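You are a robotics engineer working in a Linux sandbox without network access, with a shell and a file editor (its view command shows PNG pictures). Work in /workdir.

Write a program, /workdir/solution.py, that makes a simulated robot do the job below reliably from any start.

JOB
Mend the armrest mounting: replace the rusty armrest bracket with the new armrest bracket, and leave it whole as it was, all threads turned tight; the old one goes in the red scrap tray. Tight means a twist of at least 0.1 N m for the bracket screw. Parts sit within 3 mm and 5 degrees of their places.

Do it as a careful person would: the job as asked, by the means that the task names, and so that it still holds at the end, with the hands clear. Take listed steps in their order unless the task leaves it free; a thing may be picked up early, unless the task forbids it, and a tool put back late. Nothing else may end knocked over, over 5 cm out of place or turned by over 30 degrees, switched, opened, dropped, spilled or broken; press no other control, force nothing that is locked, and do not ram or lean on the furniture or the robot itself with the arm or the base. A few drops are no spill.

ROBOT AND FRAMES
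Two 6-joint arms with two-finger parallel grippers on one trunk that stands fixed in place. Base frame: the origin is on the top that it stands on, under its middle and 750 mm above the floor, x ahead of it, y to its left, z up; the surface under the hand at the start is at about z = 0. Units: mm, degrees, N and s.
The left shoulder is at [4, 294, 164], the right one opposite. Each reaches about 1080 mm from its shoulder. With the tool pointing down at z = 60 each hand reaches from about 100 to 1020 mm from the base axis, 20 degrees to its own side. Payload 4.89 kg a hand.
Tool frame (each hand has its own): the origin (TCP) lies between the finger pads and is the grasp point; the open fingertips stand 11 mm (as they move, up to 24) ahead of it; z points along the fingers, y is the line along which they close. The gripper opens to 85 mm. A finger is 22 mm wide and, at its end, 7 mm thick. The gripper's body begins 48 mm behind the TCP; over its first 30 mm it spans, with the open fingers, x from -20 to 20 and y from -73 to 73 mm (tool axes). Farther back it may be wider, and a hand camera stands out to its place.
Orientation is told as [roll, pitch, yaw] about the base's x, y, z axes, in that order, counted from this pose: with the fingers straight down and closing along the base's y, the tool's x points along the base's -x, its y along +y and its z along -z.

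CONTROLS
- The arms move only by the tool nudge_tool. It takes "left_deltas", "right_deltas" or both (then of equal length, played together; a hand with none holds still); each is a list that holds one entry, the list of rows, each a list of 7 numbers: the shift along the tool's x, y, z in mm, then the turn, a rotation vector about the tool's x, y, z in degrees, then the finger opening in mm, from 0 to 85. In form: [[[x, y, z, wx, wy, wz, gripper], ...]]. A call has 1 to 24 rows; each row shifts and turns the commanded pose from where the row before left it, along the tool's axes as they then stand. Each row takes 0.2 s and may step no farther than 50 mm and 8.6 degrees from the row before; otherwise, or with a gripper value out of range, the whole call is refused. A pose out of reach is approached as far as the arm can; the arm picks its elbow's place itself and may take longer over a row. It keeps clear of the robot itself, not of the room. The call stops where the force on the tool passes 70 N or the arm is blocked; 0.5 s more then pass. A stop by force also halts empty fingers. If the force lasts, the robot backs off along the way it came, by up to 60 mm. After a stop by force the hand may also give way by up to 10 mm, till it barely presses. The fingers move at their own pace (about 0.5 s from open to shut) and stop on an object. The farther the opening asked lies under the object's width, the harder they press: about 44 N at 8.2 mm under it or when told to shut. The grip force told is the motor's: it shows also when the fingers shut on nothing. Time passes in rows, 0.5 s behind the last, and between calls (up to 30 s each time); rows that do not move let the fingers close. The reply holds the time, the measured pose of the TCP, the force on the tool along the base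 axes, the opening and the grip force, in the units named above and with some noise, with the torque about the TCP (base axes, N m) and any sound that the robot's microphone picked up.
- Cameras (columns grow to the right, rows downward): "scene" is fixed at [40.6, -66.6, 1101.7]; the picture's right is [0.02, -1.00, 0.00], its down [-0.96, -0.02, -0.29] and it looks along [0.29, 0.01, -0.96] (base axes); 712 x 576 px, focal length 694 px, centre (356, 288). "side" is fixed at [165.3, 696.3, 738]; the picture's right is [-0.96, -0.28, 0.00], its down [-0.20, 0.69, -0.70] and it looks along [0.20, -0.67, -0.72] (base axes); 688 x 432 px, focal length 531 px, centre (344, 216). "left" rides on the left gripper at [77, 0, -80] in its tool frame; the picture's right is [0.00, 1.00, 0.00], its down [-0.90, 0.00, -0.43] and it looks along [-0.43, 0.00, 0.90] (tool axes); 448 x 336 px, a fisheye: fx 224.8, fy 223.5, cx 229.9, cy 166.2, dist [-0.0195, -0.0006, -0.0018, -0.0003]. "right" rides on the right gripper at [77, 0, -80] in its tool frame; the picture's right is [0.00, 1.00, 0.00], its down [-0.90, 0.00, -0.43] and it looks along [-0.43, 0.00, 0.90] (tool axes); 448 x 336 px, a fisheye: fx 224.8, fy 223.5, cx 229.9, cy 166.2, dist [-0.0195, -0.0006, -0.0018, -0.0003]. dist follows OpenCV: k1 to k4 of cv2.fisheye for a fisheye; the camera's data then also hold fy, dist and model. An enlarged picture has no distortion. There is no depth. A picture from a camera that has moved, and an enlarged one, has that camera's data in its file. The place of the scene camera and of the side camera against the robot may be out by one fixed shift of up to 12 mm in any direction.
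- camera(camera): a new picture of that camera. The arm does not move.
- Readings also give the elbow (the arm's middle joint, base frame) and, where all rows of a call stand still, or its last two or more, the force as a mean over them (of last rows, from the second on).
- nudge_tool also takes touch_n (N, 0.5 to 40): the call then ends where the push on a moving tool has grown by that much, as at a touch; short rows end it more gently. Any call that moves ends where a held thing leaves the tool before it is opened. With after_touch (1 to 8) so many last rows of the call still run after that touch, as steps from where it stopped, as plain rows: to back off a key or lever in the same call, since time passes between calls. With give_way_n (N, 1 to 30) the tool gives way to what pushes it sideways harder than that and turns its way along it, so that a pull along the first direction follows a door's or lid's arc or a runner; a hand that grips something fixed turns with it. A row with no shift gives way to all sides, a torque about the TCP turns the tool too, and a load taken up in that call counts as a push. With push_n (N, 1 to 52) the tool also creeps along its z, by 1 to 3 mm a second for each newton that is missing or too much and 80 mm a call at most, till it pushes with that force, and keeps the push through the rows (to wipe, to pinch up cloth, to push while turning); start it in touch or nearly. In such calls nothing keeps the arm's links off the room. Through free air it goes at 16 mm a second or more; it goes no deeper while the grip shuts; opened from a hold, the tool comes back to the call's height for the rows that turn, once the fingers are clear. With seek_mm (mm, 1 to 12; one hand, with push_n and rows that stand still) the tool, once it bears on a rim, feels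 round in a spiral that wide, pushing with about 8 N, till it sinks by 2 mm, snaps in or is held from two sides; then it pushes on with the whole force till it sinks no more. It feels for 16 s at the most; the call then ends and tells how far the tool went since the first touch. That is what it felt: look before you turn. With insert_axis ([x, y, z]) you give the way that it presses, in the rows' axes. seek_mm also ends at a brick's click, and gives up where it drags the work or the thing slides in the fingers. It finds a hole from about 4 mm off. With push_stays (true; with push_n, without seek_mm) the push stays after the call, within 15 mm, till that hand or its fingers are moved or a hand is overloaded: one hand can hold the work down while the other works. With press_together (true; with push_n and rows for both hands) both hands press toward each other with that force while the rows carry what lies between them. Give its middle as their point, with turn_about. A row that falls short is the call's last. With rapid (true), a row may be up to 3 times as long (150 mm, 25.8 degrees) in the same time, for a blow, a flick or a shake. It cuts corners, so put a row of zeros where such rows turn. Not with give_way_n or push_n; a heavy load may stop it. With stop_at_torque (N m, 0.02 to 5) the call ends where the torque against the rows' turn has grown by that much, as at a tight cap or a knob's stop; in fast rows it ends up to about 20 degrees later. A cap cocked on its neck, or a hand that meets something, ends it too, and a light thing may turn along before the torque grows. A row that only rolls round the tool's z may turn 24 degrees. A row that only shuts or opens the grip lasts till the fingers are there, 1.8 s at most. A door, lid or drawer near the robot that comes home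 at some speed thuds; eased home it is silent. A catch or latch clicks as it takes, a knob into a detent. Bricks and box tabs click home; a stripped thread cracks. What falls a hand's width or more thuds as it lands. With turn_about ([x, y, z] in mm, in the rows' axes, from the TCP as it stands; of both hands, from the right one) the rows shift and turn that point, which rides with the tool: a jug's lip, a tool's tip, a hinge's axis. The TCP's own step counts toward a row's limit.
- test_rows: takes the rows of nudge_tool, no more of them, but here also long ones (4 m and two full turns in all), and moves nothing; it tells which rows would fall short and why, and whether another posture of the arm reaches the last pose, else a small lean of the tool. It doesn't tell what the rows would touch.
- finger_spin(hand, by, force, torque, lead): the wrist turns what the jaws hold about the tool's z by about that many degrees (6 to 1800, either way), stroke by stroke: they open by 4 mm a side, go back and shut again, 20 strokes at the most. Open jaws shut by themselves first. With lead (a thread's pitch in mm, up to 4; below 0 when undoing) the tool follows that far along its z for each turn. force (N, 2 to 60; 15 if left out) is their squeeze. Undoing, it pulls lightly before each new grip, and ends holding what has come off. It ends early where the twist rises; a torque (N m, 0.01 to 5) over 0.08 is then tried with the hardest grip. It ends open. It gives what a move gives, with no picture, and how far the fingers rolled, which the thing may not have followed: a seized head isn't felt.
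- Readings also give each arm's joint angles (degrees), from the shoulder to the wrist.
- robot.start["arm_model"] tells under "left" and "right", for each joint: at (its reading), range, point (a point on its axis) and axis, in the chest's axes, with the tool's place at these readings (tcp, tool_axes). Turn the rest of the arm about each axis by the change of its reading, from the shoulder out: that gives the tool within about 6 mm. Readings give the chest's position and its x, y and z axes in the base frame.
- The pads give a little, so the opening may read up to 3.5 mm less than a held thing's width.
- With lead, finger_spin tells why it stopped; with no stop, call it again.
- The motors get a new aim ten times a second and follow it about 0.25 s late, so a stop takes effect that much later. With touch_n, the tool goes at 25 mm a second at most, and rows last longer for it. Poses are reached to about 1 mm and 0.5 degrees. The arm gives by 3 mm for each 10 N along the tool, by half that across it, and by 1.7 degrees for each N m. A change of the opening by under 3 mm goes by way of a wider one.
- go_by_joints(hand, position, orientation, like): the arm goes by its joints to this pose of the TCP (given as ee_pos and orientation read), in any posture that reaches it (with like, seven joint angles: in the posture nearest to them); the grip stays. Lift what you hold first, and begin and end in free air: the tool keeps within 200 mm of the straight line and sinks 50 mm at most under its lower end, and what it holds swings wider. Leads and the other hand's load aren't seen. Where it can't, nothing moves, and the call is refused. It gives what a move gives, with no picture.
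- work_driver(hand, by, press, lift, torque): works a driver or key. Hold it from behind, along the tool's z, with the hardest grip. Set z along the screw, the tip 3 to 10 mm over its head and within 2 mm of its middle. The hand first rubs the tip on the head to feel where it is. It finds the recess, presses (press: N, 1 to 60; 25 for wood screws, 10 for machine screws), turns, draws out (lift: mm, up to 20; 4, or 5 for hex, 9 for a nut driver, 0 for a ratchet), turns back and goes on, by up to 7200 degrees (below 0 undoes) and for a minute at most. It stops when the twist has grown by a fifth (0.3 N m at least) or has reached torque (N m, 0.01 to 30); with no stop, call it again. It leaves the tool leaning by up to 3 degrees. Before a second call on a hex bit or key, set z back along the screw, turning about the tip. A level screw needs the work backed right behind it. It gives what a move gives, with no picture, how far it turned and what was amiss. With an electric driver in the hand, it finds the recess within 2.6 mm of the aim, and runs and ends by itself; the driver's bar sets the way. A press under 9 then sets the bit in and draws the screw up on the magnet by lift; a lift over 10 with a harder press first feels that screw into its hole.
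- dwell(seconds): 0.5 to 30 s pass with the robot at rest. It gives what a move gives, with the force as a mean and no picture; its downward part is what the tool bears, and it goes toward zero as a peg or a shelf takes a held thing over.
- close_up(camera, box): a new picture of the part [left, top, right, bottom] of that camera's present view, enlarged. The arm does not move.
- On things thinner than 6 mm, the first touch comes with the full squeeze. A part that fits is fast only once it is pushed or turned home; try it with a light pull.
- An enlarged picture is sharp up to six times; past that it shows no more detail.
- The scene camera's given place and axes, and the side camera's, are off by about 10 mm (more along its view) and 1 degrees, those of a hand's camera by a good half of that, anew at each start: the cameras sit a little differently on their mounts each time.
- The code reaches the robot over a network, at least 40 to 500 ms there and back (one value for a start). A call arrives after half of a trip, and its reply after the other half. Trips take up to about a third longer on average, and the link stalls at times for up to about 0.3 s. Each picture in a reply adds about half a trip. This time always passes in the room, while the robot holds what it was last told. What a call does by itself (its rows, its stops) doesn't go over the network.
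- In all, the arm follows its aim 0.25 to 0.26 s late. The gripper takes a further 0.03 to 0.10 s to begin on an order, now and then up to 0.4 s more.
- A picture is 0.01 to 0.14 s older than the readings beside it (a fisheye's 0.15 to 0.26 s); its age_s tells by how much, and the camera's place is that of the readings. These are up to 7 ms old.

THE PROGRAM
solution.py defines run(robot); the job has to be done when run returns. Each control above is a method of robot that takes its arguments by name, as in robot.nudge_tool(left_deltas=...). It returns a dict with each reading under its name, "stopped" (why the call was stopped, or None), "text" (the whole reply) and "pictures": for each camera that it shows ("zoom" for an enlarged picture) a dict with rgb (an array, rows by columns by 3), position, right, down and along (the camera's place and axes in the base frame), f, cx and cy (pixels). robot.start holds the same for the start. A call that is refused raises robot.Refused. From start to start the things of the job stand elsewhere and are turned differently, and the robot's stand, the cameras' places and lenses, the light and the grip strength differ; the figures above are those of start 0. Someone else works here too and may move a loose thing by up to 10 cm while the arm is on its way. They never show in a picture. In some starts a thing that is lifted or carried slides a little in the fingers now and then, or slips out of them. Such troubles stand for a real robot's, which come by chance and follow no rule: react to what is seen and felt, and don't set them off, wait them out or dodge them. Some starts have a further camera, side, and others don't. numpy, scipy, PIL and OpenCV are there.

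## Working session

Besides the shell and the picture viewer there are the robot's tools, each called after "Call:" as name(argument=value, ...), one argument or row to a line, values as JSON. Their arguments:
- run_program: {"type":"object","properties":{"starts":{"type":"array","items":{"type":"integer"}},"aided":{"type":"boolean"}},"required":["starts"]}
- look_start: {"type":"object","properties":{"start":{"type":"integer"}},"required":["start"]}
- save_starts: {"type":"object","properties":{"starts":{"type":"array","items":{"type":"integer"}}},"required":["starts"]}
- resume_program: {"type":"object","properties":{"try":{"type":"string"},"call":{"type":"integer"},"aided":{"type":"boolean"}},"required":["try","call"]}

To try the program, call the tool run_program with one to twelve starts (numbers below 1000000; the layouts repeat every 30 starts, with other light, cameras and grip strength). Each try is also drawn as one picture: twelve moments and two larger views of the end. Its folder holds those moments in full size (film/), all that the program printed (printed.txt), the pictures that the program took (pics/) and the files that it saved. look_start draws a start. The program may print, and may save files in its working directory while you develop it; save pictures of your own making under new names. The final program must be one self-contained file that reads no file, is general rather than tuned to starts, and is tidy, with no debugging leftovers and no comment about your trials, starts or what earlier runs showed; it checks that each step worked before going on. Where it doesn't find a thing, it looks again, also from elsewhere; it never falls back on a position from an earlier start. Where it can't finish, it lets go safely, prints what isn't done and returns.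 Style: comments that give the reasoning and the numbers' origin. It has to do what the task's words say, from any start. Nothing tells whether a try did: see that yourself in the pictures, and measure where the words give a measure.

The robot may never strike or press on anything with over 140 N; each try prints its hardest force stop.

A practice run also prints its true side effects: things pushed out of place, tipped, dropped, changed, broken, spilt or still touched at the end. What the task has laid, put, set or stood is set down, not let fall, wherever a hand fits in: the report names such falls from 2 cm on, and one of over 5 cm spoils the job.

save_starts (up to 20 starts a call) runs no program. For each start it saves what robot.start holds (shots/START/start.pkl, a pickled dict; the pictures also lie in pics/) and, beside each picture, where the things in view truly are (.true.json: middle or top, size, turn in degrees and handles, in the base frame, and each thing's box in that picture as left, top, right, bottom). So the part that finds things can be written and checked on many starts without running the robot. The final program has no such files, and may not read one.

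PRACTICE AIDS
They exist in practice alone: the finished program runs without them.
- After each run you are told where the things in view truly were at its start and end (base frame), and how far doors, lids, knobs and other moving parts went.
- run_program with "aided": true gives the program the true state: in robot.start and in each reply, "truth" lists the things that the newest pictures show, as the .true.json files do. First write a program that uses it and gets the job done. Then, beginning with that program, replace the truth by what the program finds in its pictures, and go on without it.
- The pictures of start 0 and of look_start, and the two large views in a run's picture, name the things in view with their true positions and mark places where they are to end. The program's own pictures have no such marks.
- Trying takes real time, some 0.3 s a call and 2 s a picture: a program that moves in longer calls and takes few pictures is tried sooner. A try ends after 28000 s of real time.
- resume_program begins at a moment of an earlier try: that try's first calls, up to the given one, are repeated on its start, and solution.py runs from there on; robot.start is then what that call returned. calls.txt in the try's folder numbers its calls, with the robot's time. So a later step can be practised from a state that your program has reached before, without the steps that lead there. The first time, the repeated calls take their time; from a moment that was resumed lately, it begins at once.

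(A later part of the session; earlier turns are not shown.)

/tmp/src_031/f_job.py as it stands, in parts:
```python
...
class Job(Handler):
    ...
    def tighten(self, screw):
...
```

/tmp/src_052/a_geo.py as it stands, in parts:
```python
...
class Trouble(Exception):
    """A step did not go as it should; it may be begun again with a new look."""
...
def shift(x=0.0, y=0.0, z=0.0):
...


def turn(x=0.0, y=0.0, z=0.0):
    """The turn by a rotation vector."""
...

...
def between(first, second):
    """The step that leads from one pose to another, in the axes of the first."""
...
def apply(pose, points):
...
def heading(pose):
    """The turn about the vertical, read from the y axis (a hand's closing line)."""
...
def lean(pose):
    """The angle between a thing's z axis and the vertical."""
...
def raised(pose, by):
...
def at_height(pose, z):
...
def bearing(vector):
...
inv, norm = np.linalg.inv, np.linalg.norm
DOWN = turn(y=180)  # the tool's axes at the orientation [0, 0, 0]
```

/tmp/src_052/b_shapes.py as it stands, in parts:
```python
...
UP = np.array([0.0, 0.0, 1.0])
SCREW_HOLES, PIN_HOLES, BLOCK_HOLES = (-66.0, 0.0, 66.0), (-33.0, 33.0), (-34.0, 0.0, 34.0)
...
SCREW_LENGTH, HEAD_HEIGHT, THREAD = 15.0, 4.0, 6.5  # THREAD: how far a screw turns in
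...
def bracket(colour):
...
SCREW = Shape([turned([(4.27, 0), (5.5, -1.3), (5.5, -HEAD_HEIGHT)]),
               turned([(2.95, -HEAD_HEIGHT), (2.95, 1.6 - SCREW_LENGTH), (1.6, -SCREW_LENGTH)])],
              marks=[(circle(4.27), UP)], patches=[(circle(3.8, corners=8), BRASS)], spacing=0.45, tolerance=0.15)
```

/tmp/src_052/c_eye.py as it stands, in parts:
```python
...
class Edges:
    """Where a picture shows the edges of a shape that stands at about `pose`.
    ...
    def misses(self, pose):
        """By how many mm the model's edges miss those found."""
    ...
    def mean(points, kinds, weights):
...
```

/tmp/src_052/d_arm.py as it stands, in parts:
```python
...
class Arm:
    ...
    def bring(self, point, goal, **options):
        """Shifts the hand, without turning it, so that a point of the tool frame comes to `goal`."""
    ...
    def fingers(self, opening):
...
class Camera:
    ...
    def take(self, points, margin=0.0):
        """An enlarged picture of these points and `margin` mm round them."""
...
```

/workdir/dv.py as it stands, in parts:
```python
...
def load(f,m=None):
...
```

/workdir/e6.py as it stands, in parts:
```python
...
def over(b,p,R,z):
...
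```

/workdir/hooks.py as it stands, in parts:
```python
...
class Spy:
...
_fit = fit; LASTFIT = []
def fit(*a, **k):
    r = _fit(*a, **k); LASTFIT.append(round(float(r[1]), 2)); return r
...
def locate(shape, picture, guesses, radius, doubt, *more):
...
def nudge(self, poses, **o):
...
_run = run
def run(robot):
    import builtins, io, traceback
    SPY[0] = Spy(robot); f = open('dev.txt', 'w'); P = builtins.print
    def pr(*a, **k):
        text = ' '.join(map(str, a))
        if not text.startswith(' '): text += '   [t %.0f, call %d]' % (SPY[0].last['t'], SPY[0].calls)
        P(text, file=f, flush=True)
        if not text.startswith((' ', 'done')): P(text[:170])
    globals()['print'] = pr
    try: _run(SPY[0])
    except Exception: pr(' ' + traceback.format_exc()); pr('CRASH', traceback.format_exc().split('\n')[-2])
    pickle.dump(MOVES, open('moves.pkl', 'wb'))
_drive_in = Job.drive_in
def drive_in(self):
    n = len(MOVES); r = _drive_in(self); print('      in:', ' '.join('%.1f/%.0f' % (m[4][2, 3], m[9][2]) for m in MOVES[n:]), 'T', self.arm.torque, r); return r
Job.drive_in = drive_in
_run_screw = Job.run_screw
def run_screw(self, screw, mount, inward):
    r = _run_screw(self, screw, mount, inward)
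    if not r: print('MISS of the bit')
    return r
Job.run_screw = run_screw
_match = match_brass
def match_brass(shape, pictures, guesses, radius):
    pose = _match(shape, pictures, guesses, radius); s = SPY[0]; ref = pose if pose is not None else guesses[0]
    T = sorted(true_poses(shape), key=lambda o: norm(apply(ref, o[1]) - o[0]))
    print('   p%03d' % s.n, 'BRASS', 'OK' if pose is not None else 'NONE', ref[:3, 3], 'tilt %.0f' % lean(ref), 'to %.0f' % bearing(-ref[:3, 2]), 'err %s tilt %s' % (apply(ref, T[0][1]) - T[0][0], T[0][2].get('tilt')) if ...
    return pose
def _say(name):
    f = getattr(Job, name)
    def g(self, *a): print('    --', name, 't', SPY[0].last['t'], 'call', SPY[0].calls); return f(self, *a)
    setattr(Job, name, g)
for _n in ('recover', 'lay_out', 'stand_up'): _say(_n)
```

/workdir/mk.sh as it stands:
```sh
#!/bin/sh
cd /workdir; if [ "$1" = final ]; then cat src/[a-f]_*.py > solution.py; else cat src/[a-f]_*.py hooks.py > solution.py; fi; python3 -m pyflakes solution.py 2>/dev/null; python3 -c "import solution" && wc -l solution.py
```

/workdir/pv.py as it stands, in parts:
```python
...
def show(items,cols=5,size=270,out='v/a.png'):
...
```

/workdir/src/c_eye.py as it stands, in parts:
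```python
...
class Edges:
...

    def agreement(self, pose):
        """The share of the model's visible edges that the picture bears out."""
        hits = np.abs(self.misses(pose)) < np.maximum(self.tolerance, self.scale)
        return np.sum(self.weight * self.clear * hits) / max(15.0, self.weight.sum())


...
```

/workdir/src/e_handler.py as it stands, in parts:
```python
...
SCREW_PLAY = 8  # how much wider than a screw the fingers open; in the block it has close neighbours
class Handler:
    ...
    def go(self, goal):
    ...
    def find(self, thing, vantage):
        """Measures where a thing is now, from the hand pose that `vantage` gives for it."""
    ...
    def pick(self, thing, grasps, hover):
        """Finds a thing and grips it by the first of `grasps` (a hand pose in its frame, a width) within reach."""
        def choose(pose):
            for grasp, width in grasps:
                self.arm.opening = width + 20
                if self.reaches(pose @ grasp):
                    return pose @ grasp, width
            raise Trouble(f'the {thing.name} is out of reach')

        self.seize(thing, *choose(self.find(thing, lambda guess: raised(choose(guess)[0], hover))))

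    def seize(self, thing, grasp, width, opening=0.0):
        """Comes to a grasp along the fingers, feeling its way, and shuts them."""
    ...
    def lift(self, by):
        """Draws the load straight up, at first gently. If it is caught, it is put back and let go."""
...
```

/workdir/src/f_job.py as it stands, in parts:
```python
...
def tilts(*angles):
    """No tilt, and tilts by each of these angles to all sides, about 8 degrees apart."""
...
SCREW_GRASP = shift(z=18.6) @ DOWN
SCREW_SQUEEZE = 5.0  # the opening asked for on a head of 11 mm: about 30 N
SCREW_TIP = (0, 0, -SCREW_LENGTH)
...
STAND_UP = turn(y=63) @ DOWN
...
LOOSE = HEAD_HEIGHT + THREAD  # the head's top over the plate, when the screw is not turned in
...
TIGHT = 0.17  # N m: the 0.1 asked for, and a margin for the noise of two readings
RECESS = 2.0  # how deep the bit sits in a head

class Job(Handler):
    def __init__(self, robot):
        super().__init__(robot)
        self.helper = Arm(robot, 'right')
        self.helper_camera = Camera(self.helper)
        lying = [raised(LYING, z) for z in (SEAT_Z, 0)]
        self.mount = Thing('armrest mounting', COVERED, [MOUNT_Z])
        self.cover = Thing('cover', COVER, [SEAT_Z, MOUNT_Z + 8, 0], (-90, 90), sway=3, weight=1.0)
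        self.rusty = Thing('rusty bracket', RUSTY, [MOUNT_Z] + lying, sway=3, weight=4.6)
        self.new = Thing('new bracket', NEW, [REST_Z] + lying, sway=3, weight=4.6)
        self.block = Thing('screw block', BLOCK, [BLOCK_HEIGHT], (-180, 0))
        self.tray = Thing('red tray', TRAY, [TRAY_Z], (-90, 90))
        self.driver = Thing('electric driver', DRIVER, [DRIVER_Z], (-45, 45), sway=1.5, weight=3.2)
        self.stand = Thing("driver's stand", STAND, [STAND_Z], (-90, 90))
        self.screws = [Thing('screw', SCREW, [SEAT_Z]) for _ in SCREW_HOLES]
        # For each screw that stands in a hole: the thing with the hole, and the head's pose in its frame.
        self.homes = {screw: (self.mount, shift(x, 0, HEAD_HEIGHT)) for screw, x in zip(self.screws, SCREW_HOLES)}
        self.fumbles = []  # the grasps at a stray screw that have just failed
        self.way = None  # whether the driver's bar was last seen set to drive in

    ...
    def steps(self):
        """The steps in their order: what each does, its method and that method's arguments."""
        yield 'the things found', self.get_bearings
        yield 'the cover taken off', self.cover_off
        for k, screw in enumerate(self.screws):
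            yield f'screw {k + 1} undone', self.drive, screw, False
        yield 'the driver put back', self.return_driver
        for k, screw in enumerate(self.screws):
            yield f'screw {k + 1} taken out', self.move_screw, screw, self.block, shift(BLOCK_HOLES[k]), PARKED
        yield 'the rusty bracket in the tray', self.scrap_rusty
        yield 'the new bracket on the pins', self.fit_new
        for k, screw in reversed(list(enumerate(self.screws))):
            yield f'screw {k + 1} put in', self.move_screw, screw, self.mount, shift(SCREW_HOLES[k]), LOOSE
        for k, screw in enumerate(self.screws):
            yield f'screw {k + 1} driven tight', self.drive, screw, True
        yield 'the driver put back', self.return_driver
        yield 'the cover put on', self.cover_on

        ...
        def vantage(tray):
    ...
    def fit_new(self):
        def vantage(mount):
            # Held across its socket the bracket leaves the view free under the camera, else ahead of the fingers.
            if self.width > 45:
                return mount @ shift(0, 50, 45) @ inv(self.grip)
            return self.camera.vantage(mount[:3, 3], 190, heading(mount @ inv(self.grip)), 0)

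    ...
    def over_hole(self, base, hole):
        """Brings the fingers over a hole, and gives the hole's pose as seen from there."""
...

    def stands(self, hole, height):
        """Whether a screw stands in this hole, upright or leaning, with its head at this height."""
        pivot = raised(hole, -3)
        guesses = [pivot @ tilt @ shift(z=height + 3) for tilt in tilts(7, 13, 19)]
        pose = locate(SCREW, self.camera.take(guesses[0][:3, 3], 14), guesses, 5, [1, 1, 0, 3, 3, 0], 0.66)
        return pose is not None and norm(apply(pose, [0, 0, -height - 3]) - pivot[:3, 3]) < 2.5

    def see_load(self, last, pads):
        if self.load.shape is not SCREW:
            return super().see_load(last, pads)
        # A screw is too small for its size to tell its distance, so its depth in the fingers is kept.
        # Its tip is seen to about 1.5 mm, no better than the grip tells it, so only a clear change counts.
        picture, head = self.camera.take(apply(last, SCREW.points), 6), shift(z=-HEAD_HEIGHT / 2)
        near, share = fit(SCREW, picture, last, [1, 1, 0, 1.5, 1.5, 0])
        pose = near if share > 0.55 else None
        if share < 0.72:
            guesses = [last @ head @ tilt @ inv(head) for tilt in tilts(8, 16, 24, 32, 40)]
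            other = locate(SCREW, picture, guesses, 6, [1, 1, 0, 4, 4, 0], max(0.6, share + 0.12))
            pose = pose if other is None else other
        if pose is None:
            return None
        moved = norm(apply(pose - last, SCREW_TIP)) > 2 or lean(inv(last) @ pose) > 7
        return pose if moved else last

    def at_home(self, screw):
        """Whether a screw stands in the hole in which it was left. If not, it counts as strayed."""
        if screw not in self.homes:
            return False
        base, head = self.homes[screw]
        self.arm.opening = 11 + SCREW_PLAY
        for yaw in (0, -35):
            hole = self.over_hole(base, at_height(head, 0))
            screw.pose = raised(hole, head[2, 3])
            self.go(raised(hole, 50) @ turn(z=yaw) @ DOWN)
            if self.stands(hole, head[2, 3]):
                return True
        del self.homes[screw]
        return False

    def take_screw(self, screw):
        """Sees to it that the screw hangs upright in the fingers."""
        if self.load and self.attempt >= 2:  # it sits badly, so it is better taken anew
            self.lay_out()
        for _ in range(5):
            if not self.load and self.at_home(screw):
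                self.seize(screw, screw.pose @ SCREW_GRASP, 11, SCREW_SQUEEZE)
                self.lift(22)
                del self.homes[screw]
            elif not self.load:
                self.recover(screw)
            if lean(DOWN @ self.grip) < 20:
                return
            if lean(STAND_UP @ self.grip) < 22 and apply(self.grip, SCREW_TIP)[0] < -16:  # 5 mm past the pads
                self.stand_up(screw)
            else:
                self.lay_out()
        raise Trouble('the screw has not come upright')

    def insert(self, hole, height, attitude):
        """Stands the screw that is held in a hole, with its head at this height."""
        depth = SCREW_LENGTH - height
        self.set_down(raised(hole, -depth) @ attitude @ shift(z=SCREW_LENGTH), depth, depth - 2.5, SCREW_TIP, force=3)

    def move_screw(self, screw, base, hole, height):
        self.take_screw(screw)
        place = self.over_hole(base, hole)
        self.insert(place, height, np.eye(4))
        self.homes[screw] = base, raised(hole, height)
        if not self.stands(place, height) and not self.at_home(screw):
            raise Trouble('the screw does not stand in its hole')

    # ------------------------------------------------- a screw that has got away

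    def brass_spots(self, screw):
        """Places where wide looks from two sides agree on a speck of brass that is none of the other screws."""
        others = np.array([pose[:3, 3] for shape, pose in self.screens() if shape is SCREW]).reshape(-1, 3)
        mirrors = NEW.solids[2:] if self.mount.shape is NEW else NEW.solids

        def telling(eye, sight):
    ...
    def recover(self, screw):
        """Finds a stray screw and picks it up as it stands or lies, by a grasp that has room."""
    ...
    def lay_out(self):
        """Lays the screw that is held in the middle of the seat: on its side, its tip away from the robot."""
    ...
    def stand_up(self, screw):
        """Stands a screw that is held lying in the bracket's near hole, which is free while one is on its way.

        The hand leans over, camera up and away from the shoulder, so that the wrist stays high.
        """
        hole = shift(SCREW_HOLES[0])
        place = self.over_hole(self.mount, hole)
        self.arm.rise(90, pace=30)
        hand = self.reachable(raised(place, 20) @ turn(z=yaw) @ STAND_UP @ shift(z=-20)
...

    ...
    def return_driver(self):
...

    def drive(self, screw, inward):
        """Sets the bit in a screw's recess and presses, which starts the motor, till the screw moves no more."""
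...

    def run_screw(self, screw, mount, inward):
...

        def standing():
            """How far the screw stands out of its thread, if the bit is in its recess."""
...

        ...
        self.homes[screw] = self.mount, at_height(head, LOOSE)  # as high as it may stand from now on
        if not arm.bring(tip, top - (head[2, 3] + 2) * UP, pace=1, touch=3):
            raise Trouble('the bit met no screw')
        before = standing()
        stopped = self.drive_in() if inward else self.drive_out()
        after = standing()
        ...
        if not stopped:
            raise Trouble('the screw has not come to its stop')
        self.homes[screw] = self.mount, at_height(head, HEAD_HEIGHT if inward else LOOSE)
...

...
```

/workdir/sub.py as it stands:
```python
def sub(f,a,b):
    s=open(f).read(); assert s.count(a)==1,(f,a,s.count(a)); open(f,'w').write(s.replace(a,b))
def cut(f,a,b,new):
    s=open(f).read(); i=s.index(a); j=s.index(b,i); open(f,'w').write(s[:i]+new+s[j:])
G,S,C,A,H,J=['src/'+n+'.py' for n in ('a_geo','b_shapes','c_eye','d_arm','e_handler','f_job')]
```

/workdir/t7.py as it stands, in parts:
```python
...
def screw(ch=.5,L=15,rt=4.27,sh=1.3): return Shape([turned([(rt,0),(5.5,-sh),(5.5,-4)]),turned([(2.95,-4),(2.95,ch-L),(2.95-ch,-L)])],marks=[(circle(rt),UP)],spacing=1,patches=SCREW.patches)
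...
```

```bash
cd /workdir; python3 - <<'E'
from sub import *
cut(C,'    def agreement(','def fit(','''    def support(self, pose):
        """How much of the model's visible edges the picture bears out."""
        hits = np.abs(self.misses(pose)) < np.maximum(self.tolerance, self.scale)
        return np.sum(self.weight * self.clear * hits)

    def agreement(self, pose):
        """The same as a share of them all."""
        return self.support(pose) / max(15.0, self.weight.sum())


''')
sub(J,'''            other = locate(SCREW, picture, guesses, 6, [1, 1, 0, 4, 4, 0], max(0.6, share + 0.12))
            pose = pose if other is None else other
''','''            other = locate(SCREW, picture, guesses, 6, [1, 1, 0, 4, 4, 0], 0.6)
            if other is not None:
                # A tilt that hides the shank behind the head has fewer edges to match, so their share would mislead.
                new, old = (Edges(picture, SCREW, choice, 0.1).support(choice) for choice in (other, near))
                pose = other if new > 1.2 * old else pose
''')
cut(J,'    def stands(self','    def see_load(','''    def screw_in(self, hole, height):
        """The pose of the screw that stands in this hole, upright or leaning, with its head at this height, or None."""
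        pivot = raised(hole, -3)
        guesses = [pivot @ tilt @ shift(z=height + 3) for tilt in tilts(7, 14, 21, 29, 37)]
        pose = locate(SCREW, self.camera.take(guesses[0][:3, 3], 14), guesses, 5, [1, 1, 0, 3, 3, 0], 0.66)
        return pose if pose is not None and norm(apply(pose, [0, 0, -height - 3]) - pivot[:3, 3]) < 2.5 else None

''')
cut(J,'    def at_home(self','    def insert(','''    def at_home(self, screw):
        """The pose of a screw that stands in the hole in which it was left. Else None, and it counts as strayed."""
        if screw not in self.homes:
            return None
        base, head = self.homes[screw]
        self.arm.opening = 11 + SCREW_PLAY
        for yaw in (0, -35):
            hole = self.over_hole(base, at_height(head, 0))
            screw.pose = raised(hole, head[2, 3])
            self.go(raised(hole, 50) @ turn(z=yaw) @ DOWN)
            seen = self.screw_in(hole, head[2, 3])
            if seen is not None:
                return seen
        del self.homes[screw]
        return None

    def take_screw(self, screw):
        """Sees to it that the screw hangs upright in the fingers."""
        if self.load and self.attempt >= 2:  # it sits badly, so it is better taken anew
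            self.lay_out()
        for _ in range(5):
            seen = None if self.load else self.at_home(screw)
            if seen is not None:
                if lean(seen) > UPRIGHT:  # fingers that shut along its lean stand it up
                    screw.pose = screw.pose @ turn(z=bearing(seen[:3, 2]) % 180 - 90)
                    self.arm.opening = 26
                self.seize(screw, screw.pose @ SCREW_GRASP, 11, SCREW_SQUEEZE)
                self.lift(22)
                del self.homes[screw]
            elif not self.load:
                self.recover(screw)
            if lean(DOWN @ self.grip) < 20:
                return
            if lean(STAND_UP @ self.grip) < 22 and apply(self.grip, SCREW_TIP)[0] < -16:  # 5 mm past the pads
                self.stand_up(screw)
            else:
                self.lay_out()
        raise Trouble('the screw has not come upright')

''')
cut(J,'    def move_screw(self','    # ------------------------------------------------- a screw that has got away','''    def move_screw(self, screw, base, hole, height):
        self.take_screw(screw)
        self.threaded.discard(screw)
        place = self.over_hole(base, hole)
        self.insert(place, height, np.eye(4))
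        self.homes[screw] = base, raised(hole, height)
        seen = self.screw_in(place, height)
        seen = self.at_home(screw) if seen is None else seen
        if seen is None:
            raise Trouble('the screw does not stand in its hole')
        if base is self.mount and lean(seen) > UPRIGHT:
            raise Trouble("the screw leans, so it has missed its thread's mouth")

''')
sub(J,"RECESS = 2.0 ","UPRIGHT = 12.0  # the lean up to which a screw counts as upright; it is seen to about 5 degrees\nRECESS = 2.0 ")
sub(J,'''        self.fumbles = []''','''        self.threaded = set(self.screws)  # the screws that may have been turned in
        self.missed = None  # a screw that the bit has not found in its hole
        self.fumbles = []''')
sub(J,"yield f'screw {k + 1} driven tight', self.drive, screw, True","yield f'screw {k + 1} driven tight', self.tighten, screw, shift(SCREW_HOLES[k])")
sub(J,'''        """Stands a screw that is held lying in the bracket's near hole, which is free while one is on its way.
''','''        """Stands a screw that is held lying in a free hole of the bracket.
''')
sub(J,'''        hole = shift(SCREW_HOLES[0])
        place''','''        taken = [head[0, 3] for base, head in self.homes.values() if base is self.mount]
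        hole = shift(next(x for x in SCREW_HOLES if x not in taken))
        place''')
sub(J,'''    def drive(self, screw, inward):''','''    def tighten(self, screw, hole):
        if screw is self.missed:
            if self.load is self.driver:
                self.return_driver()
            self.move_screw(screw, self.mount, hole, LOOSE)
            self.missed = None
        self.drive(screw, True)

    def drive(self, screw, inward):''')
sub(J,'''        if not arm.bring(tip, top - (head[2, 3] + 2) * UP, pace=1, touch=3):
            raise Trouble('the bit met no screw')
        before = standing()
''','''        touched = arm.bring(tip, top - (head[2, 3] + 5) * UP, pace=1, touch=3)
        before = standing()
        if not touched or before < (-THREAD if screw in self.threaded else THREAD) / 2:
            self.missed = screw if inward else None
            raise Trouble('the bit met no screw')
        self.threaded.add(screw)
''')
sub(J,"raise Trouble('the screw has not come to its stop')","raise Trouble('the screw is not felt to be ' + ('tight' if inward else 'free'))")
cut(J,'    def drive_in(self','def run(robot)','''    def drive_in(self):
        """Follows the screw down a millimetre at a time. Tells whether the wrist has felt it come tight.

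        The motor runs from a push of 7 N on and the arm gives, so the screw sets the pace. Once it is
        home, the twist leaps to about 0.5 N m and lifts the bit out of the recess, over and over.
        To push on would only hammer the driver up in the fingers.
        """
        arm = self.arm
        idle_force, idle_torque, stalls = arm.force[2], arm.torque[2], 0
        for _ in range(20):
            pace = 0 if arm.force[2] - idle_force > 11.5 else 0.25
            arm.nudge([raised(arm.aim, -pace * row) for row in (1, 2, 3, 4)])
            stalls += pace == 0
            if arm.torque[2] - idle_torque > TIGHT:
                return True
            if stalls == 3:
                break
        return False


''')
sub('hooks.py','''def _say(name):''','''_drive_out = Job.drive_out
def _say(name):''')
E
./mk.sh; awk 'length>120' src/*.py; cat > t55.py <<'E'
from dv import *
from multiprocessing import Pool
import time
def one(d):
    out=[]
    try: L=pickle.load(open(d+'/log.pkl','rb'))
    except Exception: return out
    for e in L:
        if e['shape']!='SCREW' or e['radius']!=5: continue
        p=load(d+'/p%03d.pkl'%e['n']); g=e['guesses'][0]; h=10.5 if g[2,3]>50 else 7.5
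        T=[t for t in p.d['truth'] or [] if t['name']=='bracket screw' and norm(np.array(t['centre'])-g[:3,3])<16]
        if not T: continue
        pivot=raised(g,-h-3); t0=time.process_time()
        q=locate(SCREW,p,[pivot@t@shift(z=h+3) for t in tilts(7,14,21,29,37)],5,[1,1,0,3,3,0],0.66)
        out.append((d[5:],e['n'],h,T[0]['tilt'],None if q is None else round(lean(q)),None if q is None else round(norm(apply(q,[0,0,-h-3])-pivot[:3,3]),1),round(time.process_time()-t0,1)))
    return out
if __name__=='__main__':
    R=sum(Pool(2).map(one,sorted(glob.glob('runs/056*')+glob.glob('runs/045*')+glob.glob('runs/040*'))),[]); print(len(R),np.mean([r[-1] for r in R]))
    for r in R:
        if r[3]>3 or r[4] is None or r[4]>6 or r[5]>1.8: print(r)
E
timeout 560 python3 t55.py
```

```text
1798 solution.py
169 0.9011834319526628
('040_start30', 44, 7.5, 0, 2, np.float64(4.1), 0.7)
('040_start32', 65, 10.5, 0, 2, np.float64(2.2), 0.8)
('040_start33', 41, 7.5, 0, 3, np.float64(2.8), 1.0)
('040_start35', 49, 7.5, 0, 2, np.float64(1.9), 1.0)
('040_start35', 60, 7.5, 0, 6, np.float64(2.1), 1.0)
('040_start35', 70, 7.5, 0, 5, np.float64(1.9), 1.0)
('040_start36', 33, 10.5, 0, 24, np.float64(1.8), 1.1)
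('040_start36', 35, 10.5, 0, 23, np.float64(2.3), 1.1)
('045_start1', 81, 10.5, 12, 11, np.float64(1.9), 0.9)
('045_start1', 84, 7.5, 14, 13, np.float64(1.9), 1.1)
('045_start2', 75, 7.5, 0, 3, np.float64(2.2), 0.7)
('045_start4', 45, 7.5, 24, 27, np.float64(0.6), 0.9)
('045_start6', 47, 10.5, 0, 6, np.float64(2.3), 1.2)
('045_start6', 84, 7.5, 18, 15, np.float64(0.7), 1.0)
('045_start6', 86, 10.5, 0, 5, np.float64(2.1), 1.1)
('045_start7', 41, 7.5, 24, 23, np.float64(0.7), 0.9)
('056_start214', 61, 7.5, 0, 2, np.float64(2.6), 0.7)
('056_start222', 36, 7.5, 0, 2, np.float64(2.1), 1.0)
('056_start222', 58, 7.5, 0, 4, np.float64(1.9), 1.0)
('056_start222', 61, 10.5, 37, 36, np.float64(1.1), 1.1)
('056_start223', 79, 7.5, 0, 5, np.float64(2.0), 1.1)
('056_start226', 46, 7.5, 16, 15, np.float64(0.7), 1.1)
('056_start226', 59, 7.5, 16, 15, np.float64(0.5), 0.7)
```

```bash
cd /workdir; python3 - <<'E'
from dv import *
np.set_printoptions(precision=1,suppress=True,linewidth=200)
M=pickle.load(open('/workdir/runs/056_start226/moves.pkl','rb'))
for m in M:
    if 340<m[8]<412: print(m[8],'goal',m[3][:3,3],round(heading(m[3])),round(180-lean(m[3])),'got',m[4][:3,3],between(m[4],m[3])[3:],m[5],m[6].get('touch_n'),m[7],m[9])
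E
grep -A12 "^24[0-9] " runs/056_start226/calls.txt | cut -c1-100 | head -14; python3 -c "
import pv; pv.show(['056_226:52','53','54','55','56','57'],3,400)"
```

```text
347.2 goal [149.7 258.   92. ] 94 9 got [147.7 256.   93.8] [ 0.1 -0.2 -0.1] 23 None False [-0.3, 0.5, -0.2]
352.1 goal [167.5 260.   87.9] -176 25 got [166.1 263.7  86.9] [ -4.5  -1.8 -15.3] 13 12 False [0.7, -0.3, -0.3]
352.9 goal [166.1 263.7  86.9] 168 23 got [166.1 263.8  86.9] [-0.   0.  -0.1] 1 None False [0.5, 0.4, 0.9]
354.9 goal [189.1 262.  142.3] 168 23 got [189.2 261.9 143.6] [ 0. -0.  0.] 7 None False [-0.1, -0.2, -0.2]
361.3 goal [360.7 273.8 142.7] 3 24 got [361.4 274.4 143.6] [ 0.5 -0.   0.3] 24 None False [0.0, -0.6, 0.2]
366.7 goal [170.5 238.2 142.7] -162 25 got [168.8 239.2 143. ] [ 0.4 -0.1 -0.4] 24 None False [0.6, -0.1, -0.3]
368.3 goal [155.  258.6 105.7] -176 25 got [155.5 258.9 106.1] [-0.2  0.1  0.1] 5 None False [-0.9, -0.6, -0.6]
371.4 goal [164.7 258.2  89.9] -176 20 got [165.6 258.3  89.5] [-0.   0.2 -0.1] 4 12 False [0.3, -0.9, 0.7]
372.9 goal [157.9 257.7  71.1] -176 20 got [157.7 258.1  71. ] [-0.   0.2 -0.1] 4 12 False [0.4, 1.0, -0.4]
374.3 goal [154.5 257.5  61.7] -176 20 got [155.6 258.4  62.8] [-0.2 -0.2  0.5] 4 8 False [0.5, 0.2, -0.2]
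375.8 goal [155.6 258.4  62.8] -175 20 got [154.8 257.9  62.9] [-0.  0.  0.] 1 None False [0.0, 0.1, 1.0]
377.6 goal [155.3 258.2  77.8] -175 20 got [155.9 258.3  77.5] [ 0.3 -0.1 -0.1] 6 25 False [0.0, 0.2, -5.0]
378.9 goal [155.5 258.3  77.7] -175 20 got [155.9 258.3  77.4] [-0.  0.  0.] 3 None False [0.3, 0.0, -5.2]
380.1 goal [155.7 258.3  97.6] -175 20 got [155.1 258.1  97.5] [-0.1  0.1 -0. ] 3 None False [-0.3, 0.1, -4.6]
383.9 goal [277.1   3.6 185.1] -180 0 got [275.8   1.7 184.6] [ 0.2 -0.1 -0.3] 16 None False [0.5, 0.0, -4.7]
386.5 goal [359.6  65.1 132.5] -180 20 got [358.6  66.8 133. ] [ 0.2 -0.2  0.1] 8 None False [-0.7, -0.2, -4.9]
388.3 goal [361.5  65.9 126.3] 180 25 got [362.   65.1 125.9] [-0.3  0.1 -0.1] 2 None False [0.9, -0.7, -4.8]
389.1 goal [361.7  65.8 123.5] 179 25 got [361.4  65.3 123.1] [0.  0.1 0.1] 1 None False [0.0, -0.2, -4.2]
391.0 goal [361.7  65.8 116.5] 180 25 got [362.1  66.1 119.1] [ 0.1 -0.1  0. ] 6 6 True [-0.9, -0.1, -4.4]
391.8 goal [362.1  66.1 121.6] 180 25 got [363.4  66.2 122.2] [-0.1  0.1 -0. ] 1 None False [-1.0, -0.1, -4.4]
392.6 goal [363.2  65.8 122.2] 180 25 got [363.3  66.1 122. ] [-0. -0.  0.] 1 None False [0.0, 0.7, -4.7]
394.1 goal [363.2  65.8 115.2] 180 25 got [363.3  65.7 120.7] [ 0.3 -0.  -0.1] 6 6 True [0.0, 0.6, -1.5]
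395.0 goal [363.3  65.7 123.2] 180 25 got [363.1  65.5 122.4] [-0.3  0.   0.1] 1 None False [0.0, -0.6, -4.1]
396.0 goal [360.2  65.8 124. ] 180 25 got [359.6  65.6 124. ] [-0. -0.  0.] 2 None False [-0.5, 1.1, -4.0]
397.8 goal [360.2  65.8 117. ] 180 25 got [360.9  65.8 116.9] [ 0.  -0.1  0.1] 6 6 False [2.1, -0.2, -4.8]
399.6 goal [360.   65.8 110. ] 180 25 got [360.3  65.9 112. ] [ 0.2 -0.1  0.2] 6 6 False [1.2, 1.4, -3.8]
400.7 goal [359.7  65.9 102.9] 180 25 got [360.3  65.9 110.7] [-0.2  0.   0. ] 8 6 True [2.2, -1.3, -5.3]
401.5 goal [360.3  65.9 113.2] 180 25 got [360.3  65.8 112.2] [0.  0.  0.1] 1 None False [3.1, -0.2, -6.0]
402.4 goal [361.2  67.3 113.7] 180 25 got [360.5  66.3 113.5] [ 0.2  0.1 -0.3] 1 None False [2.2, -3.5, -5.8]
404.0 goal [361.4  67.4 106.4] 180 25 got [360.5  66.5 111.3] [ 0.2  0.1 -0.1] 7 6 True [0.2, -3.2, -5.9]
404.9 goal [360.5  66.5 113.8] 180 25 got [360.8  66.2 113.8] [-0.1  0.   0.2] 1 None False [0.3, -3.5, -6.1]
405.7 goal [361.4  64.4 114.5] 180 25 got [361.7  65.5 114.9] [-0.2  0.  -0. ] 1 None False [0.0, -0.4, -4.4]
407.5 goal [361.5  64.3 107.7] 180 25 got [361.1  65.  108.2] [ 0.1 -0.   0. ] 6 6 False [-0.7, -0.5, -4.6]
409.4 goal [361.4  64.4 100.6] 180 25 got [362.   65.4 104.9] [ 0.2 -0.  -0.4] 7 6 True [-2.4, 1.3, -3.7]
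410.4 goal [362.   65.4 104.9] 180 25 got [362.3  65.1 105.1] [-0.3  0.3  0.2] 1 None False [-0.2, 0.1, -0.3]
240 347.3 s close_up
241 348.2 s test_rows
242 348.3 s test_rows
243 348.4 s test_rows
244 348.6 s test_rows
245 348.7 s test_rows
246 348.8 s test_rows
247 348.9 s test_rows
248 349.1 s test_rows
249 352.1 s nudge_tool
250 352.9 s nudge_tool
251 354.9 s nudge_tool
252 355.1 s test_rows
253 355.2 s test_rows
```

View /workdir/v/a.png

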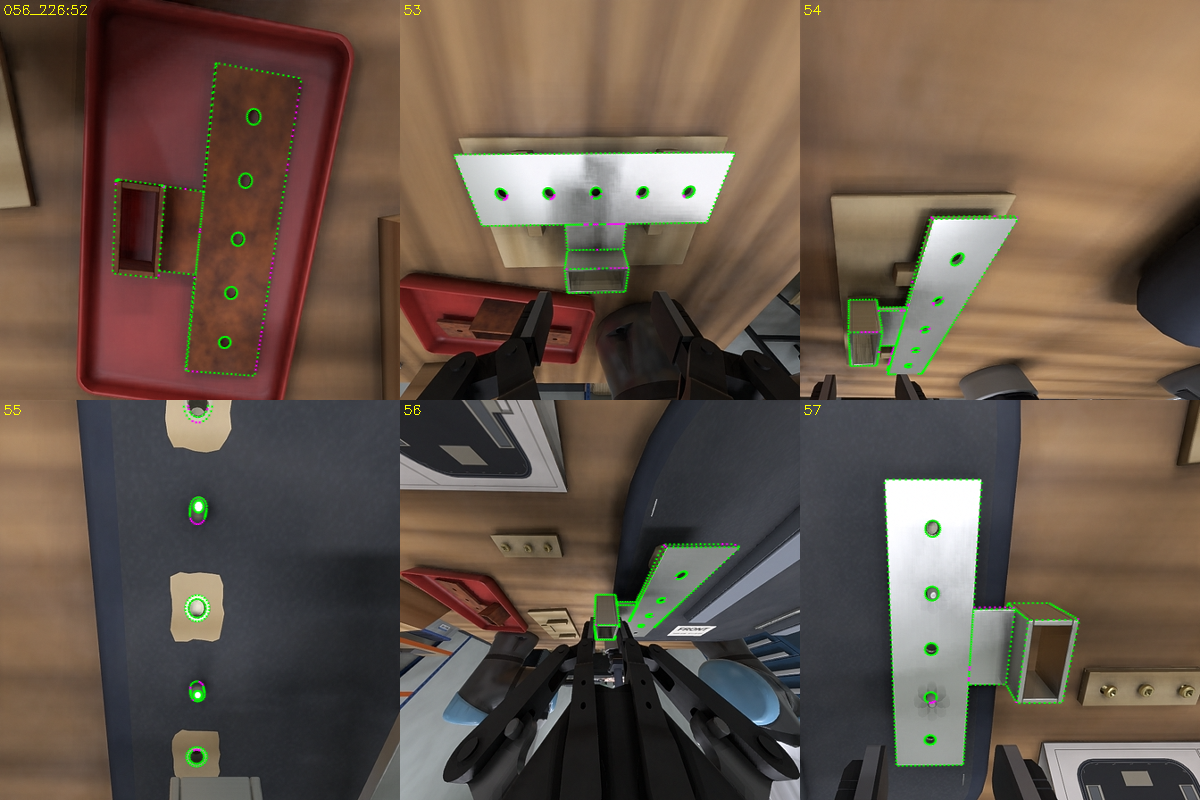

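```bash
cd /workdir; python3 - <<'E'
from sub import *
sub(H,'''        self.seize(thing, *choose(self.find(thing, lambda guess: raised(choose(guess)[0], hover))))
''','''        grasp, width = choose(self.find(thing, lambda guess: raised(choose(guess)[0], hover)))
        self.go(raised(grasp, hover))
        self.seize(thing, grasp, width)
''')
sub(J,"self.camera.vantage(mount[:3, 3], 190, heading(mount @ inv(self.grip)), 0)","self.camera.vantage(mount[:3, 3], 215, heading(mount @ inv(self.grip)), 1.5)")
E
./mk.sh; awk 'length>120' src/*.py
```

```text
1800 solution.py
```

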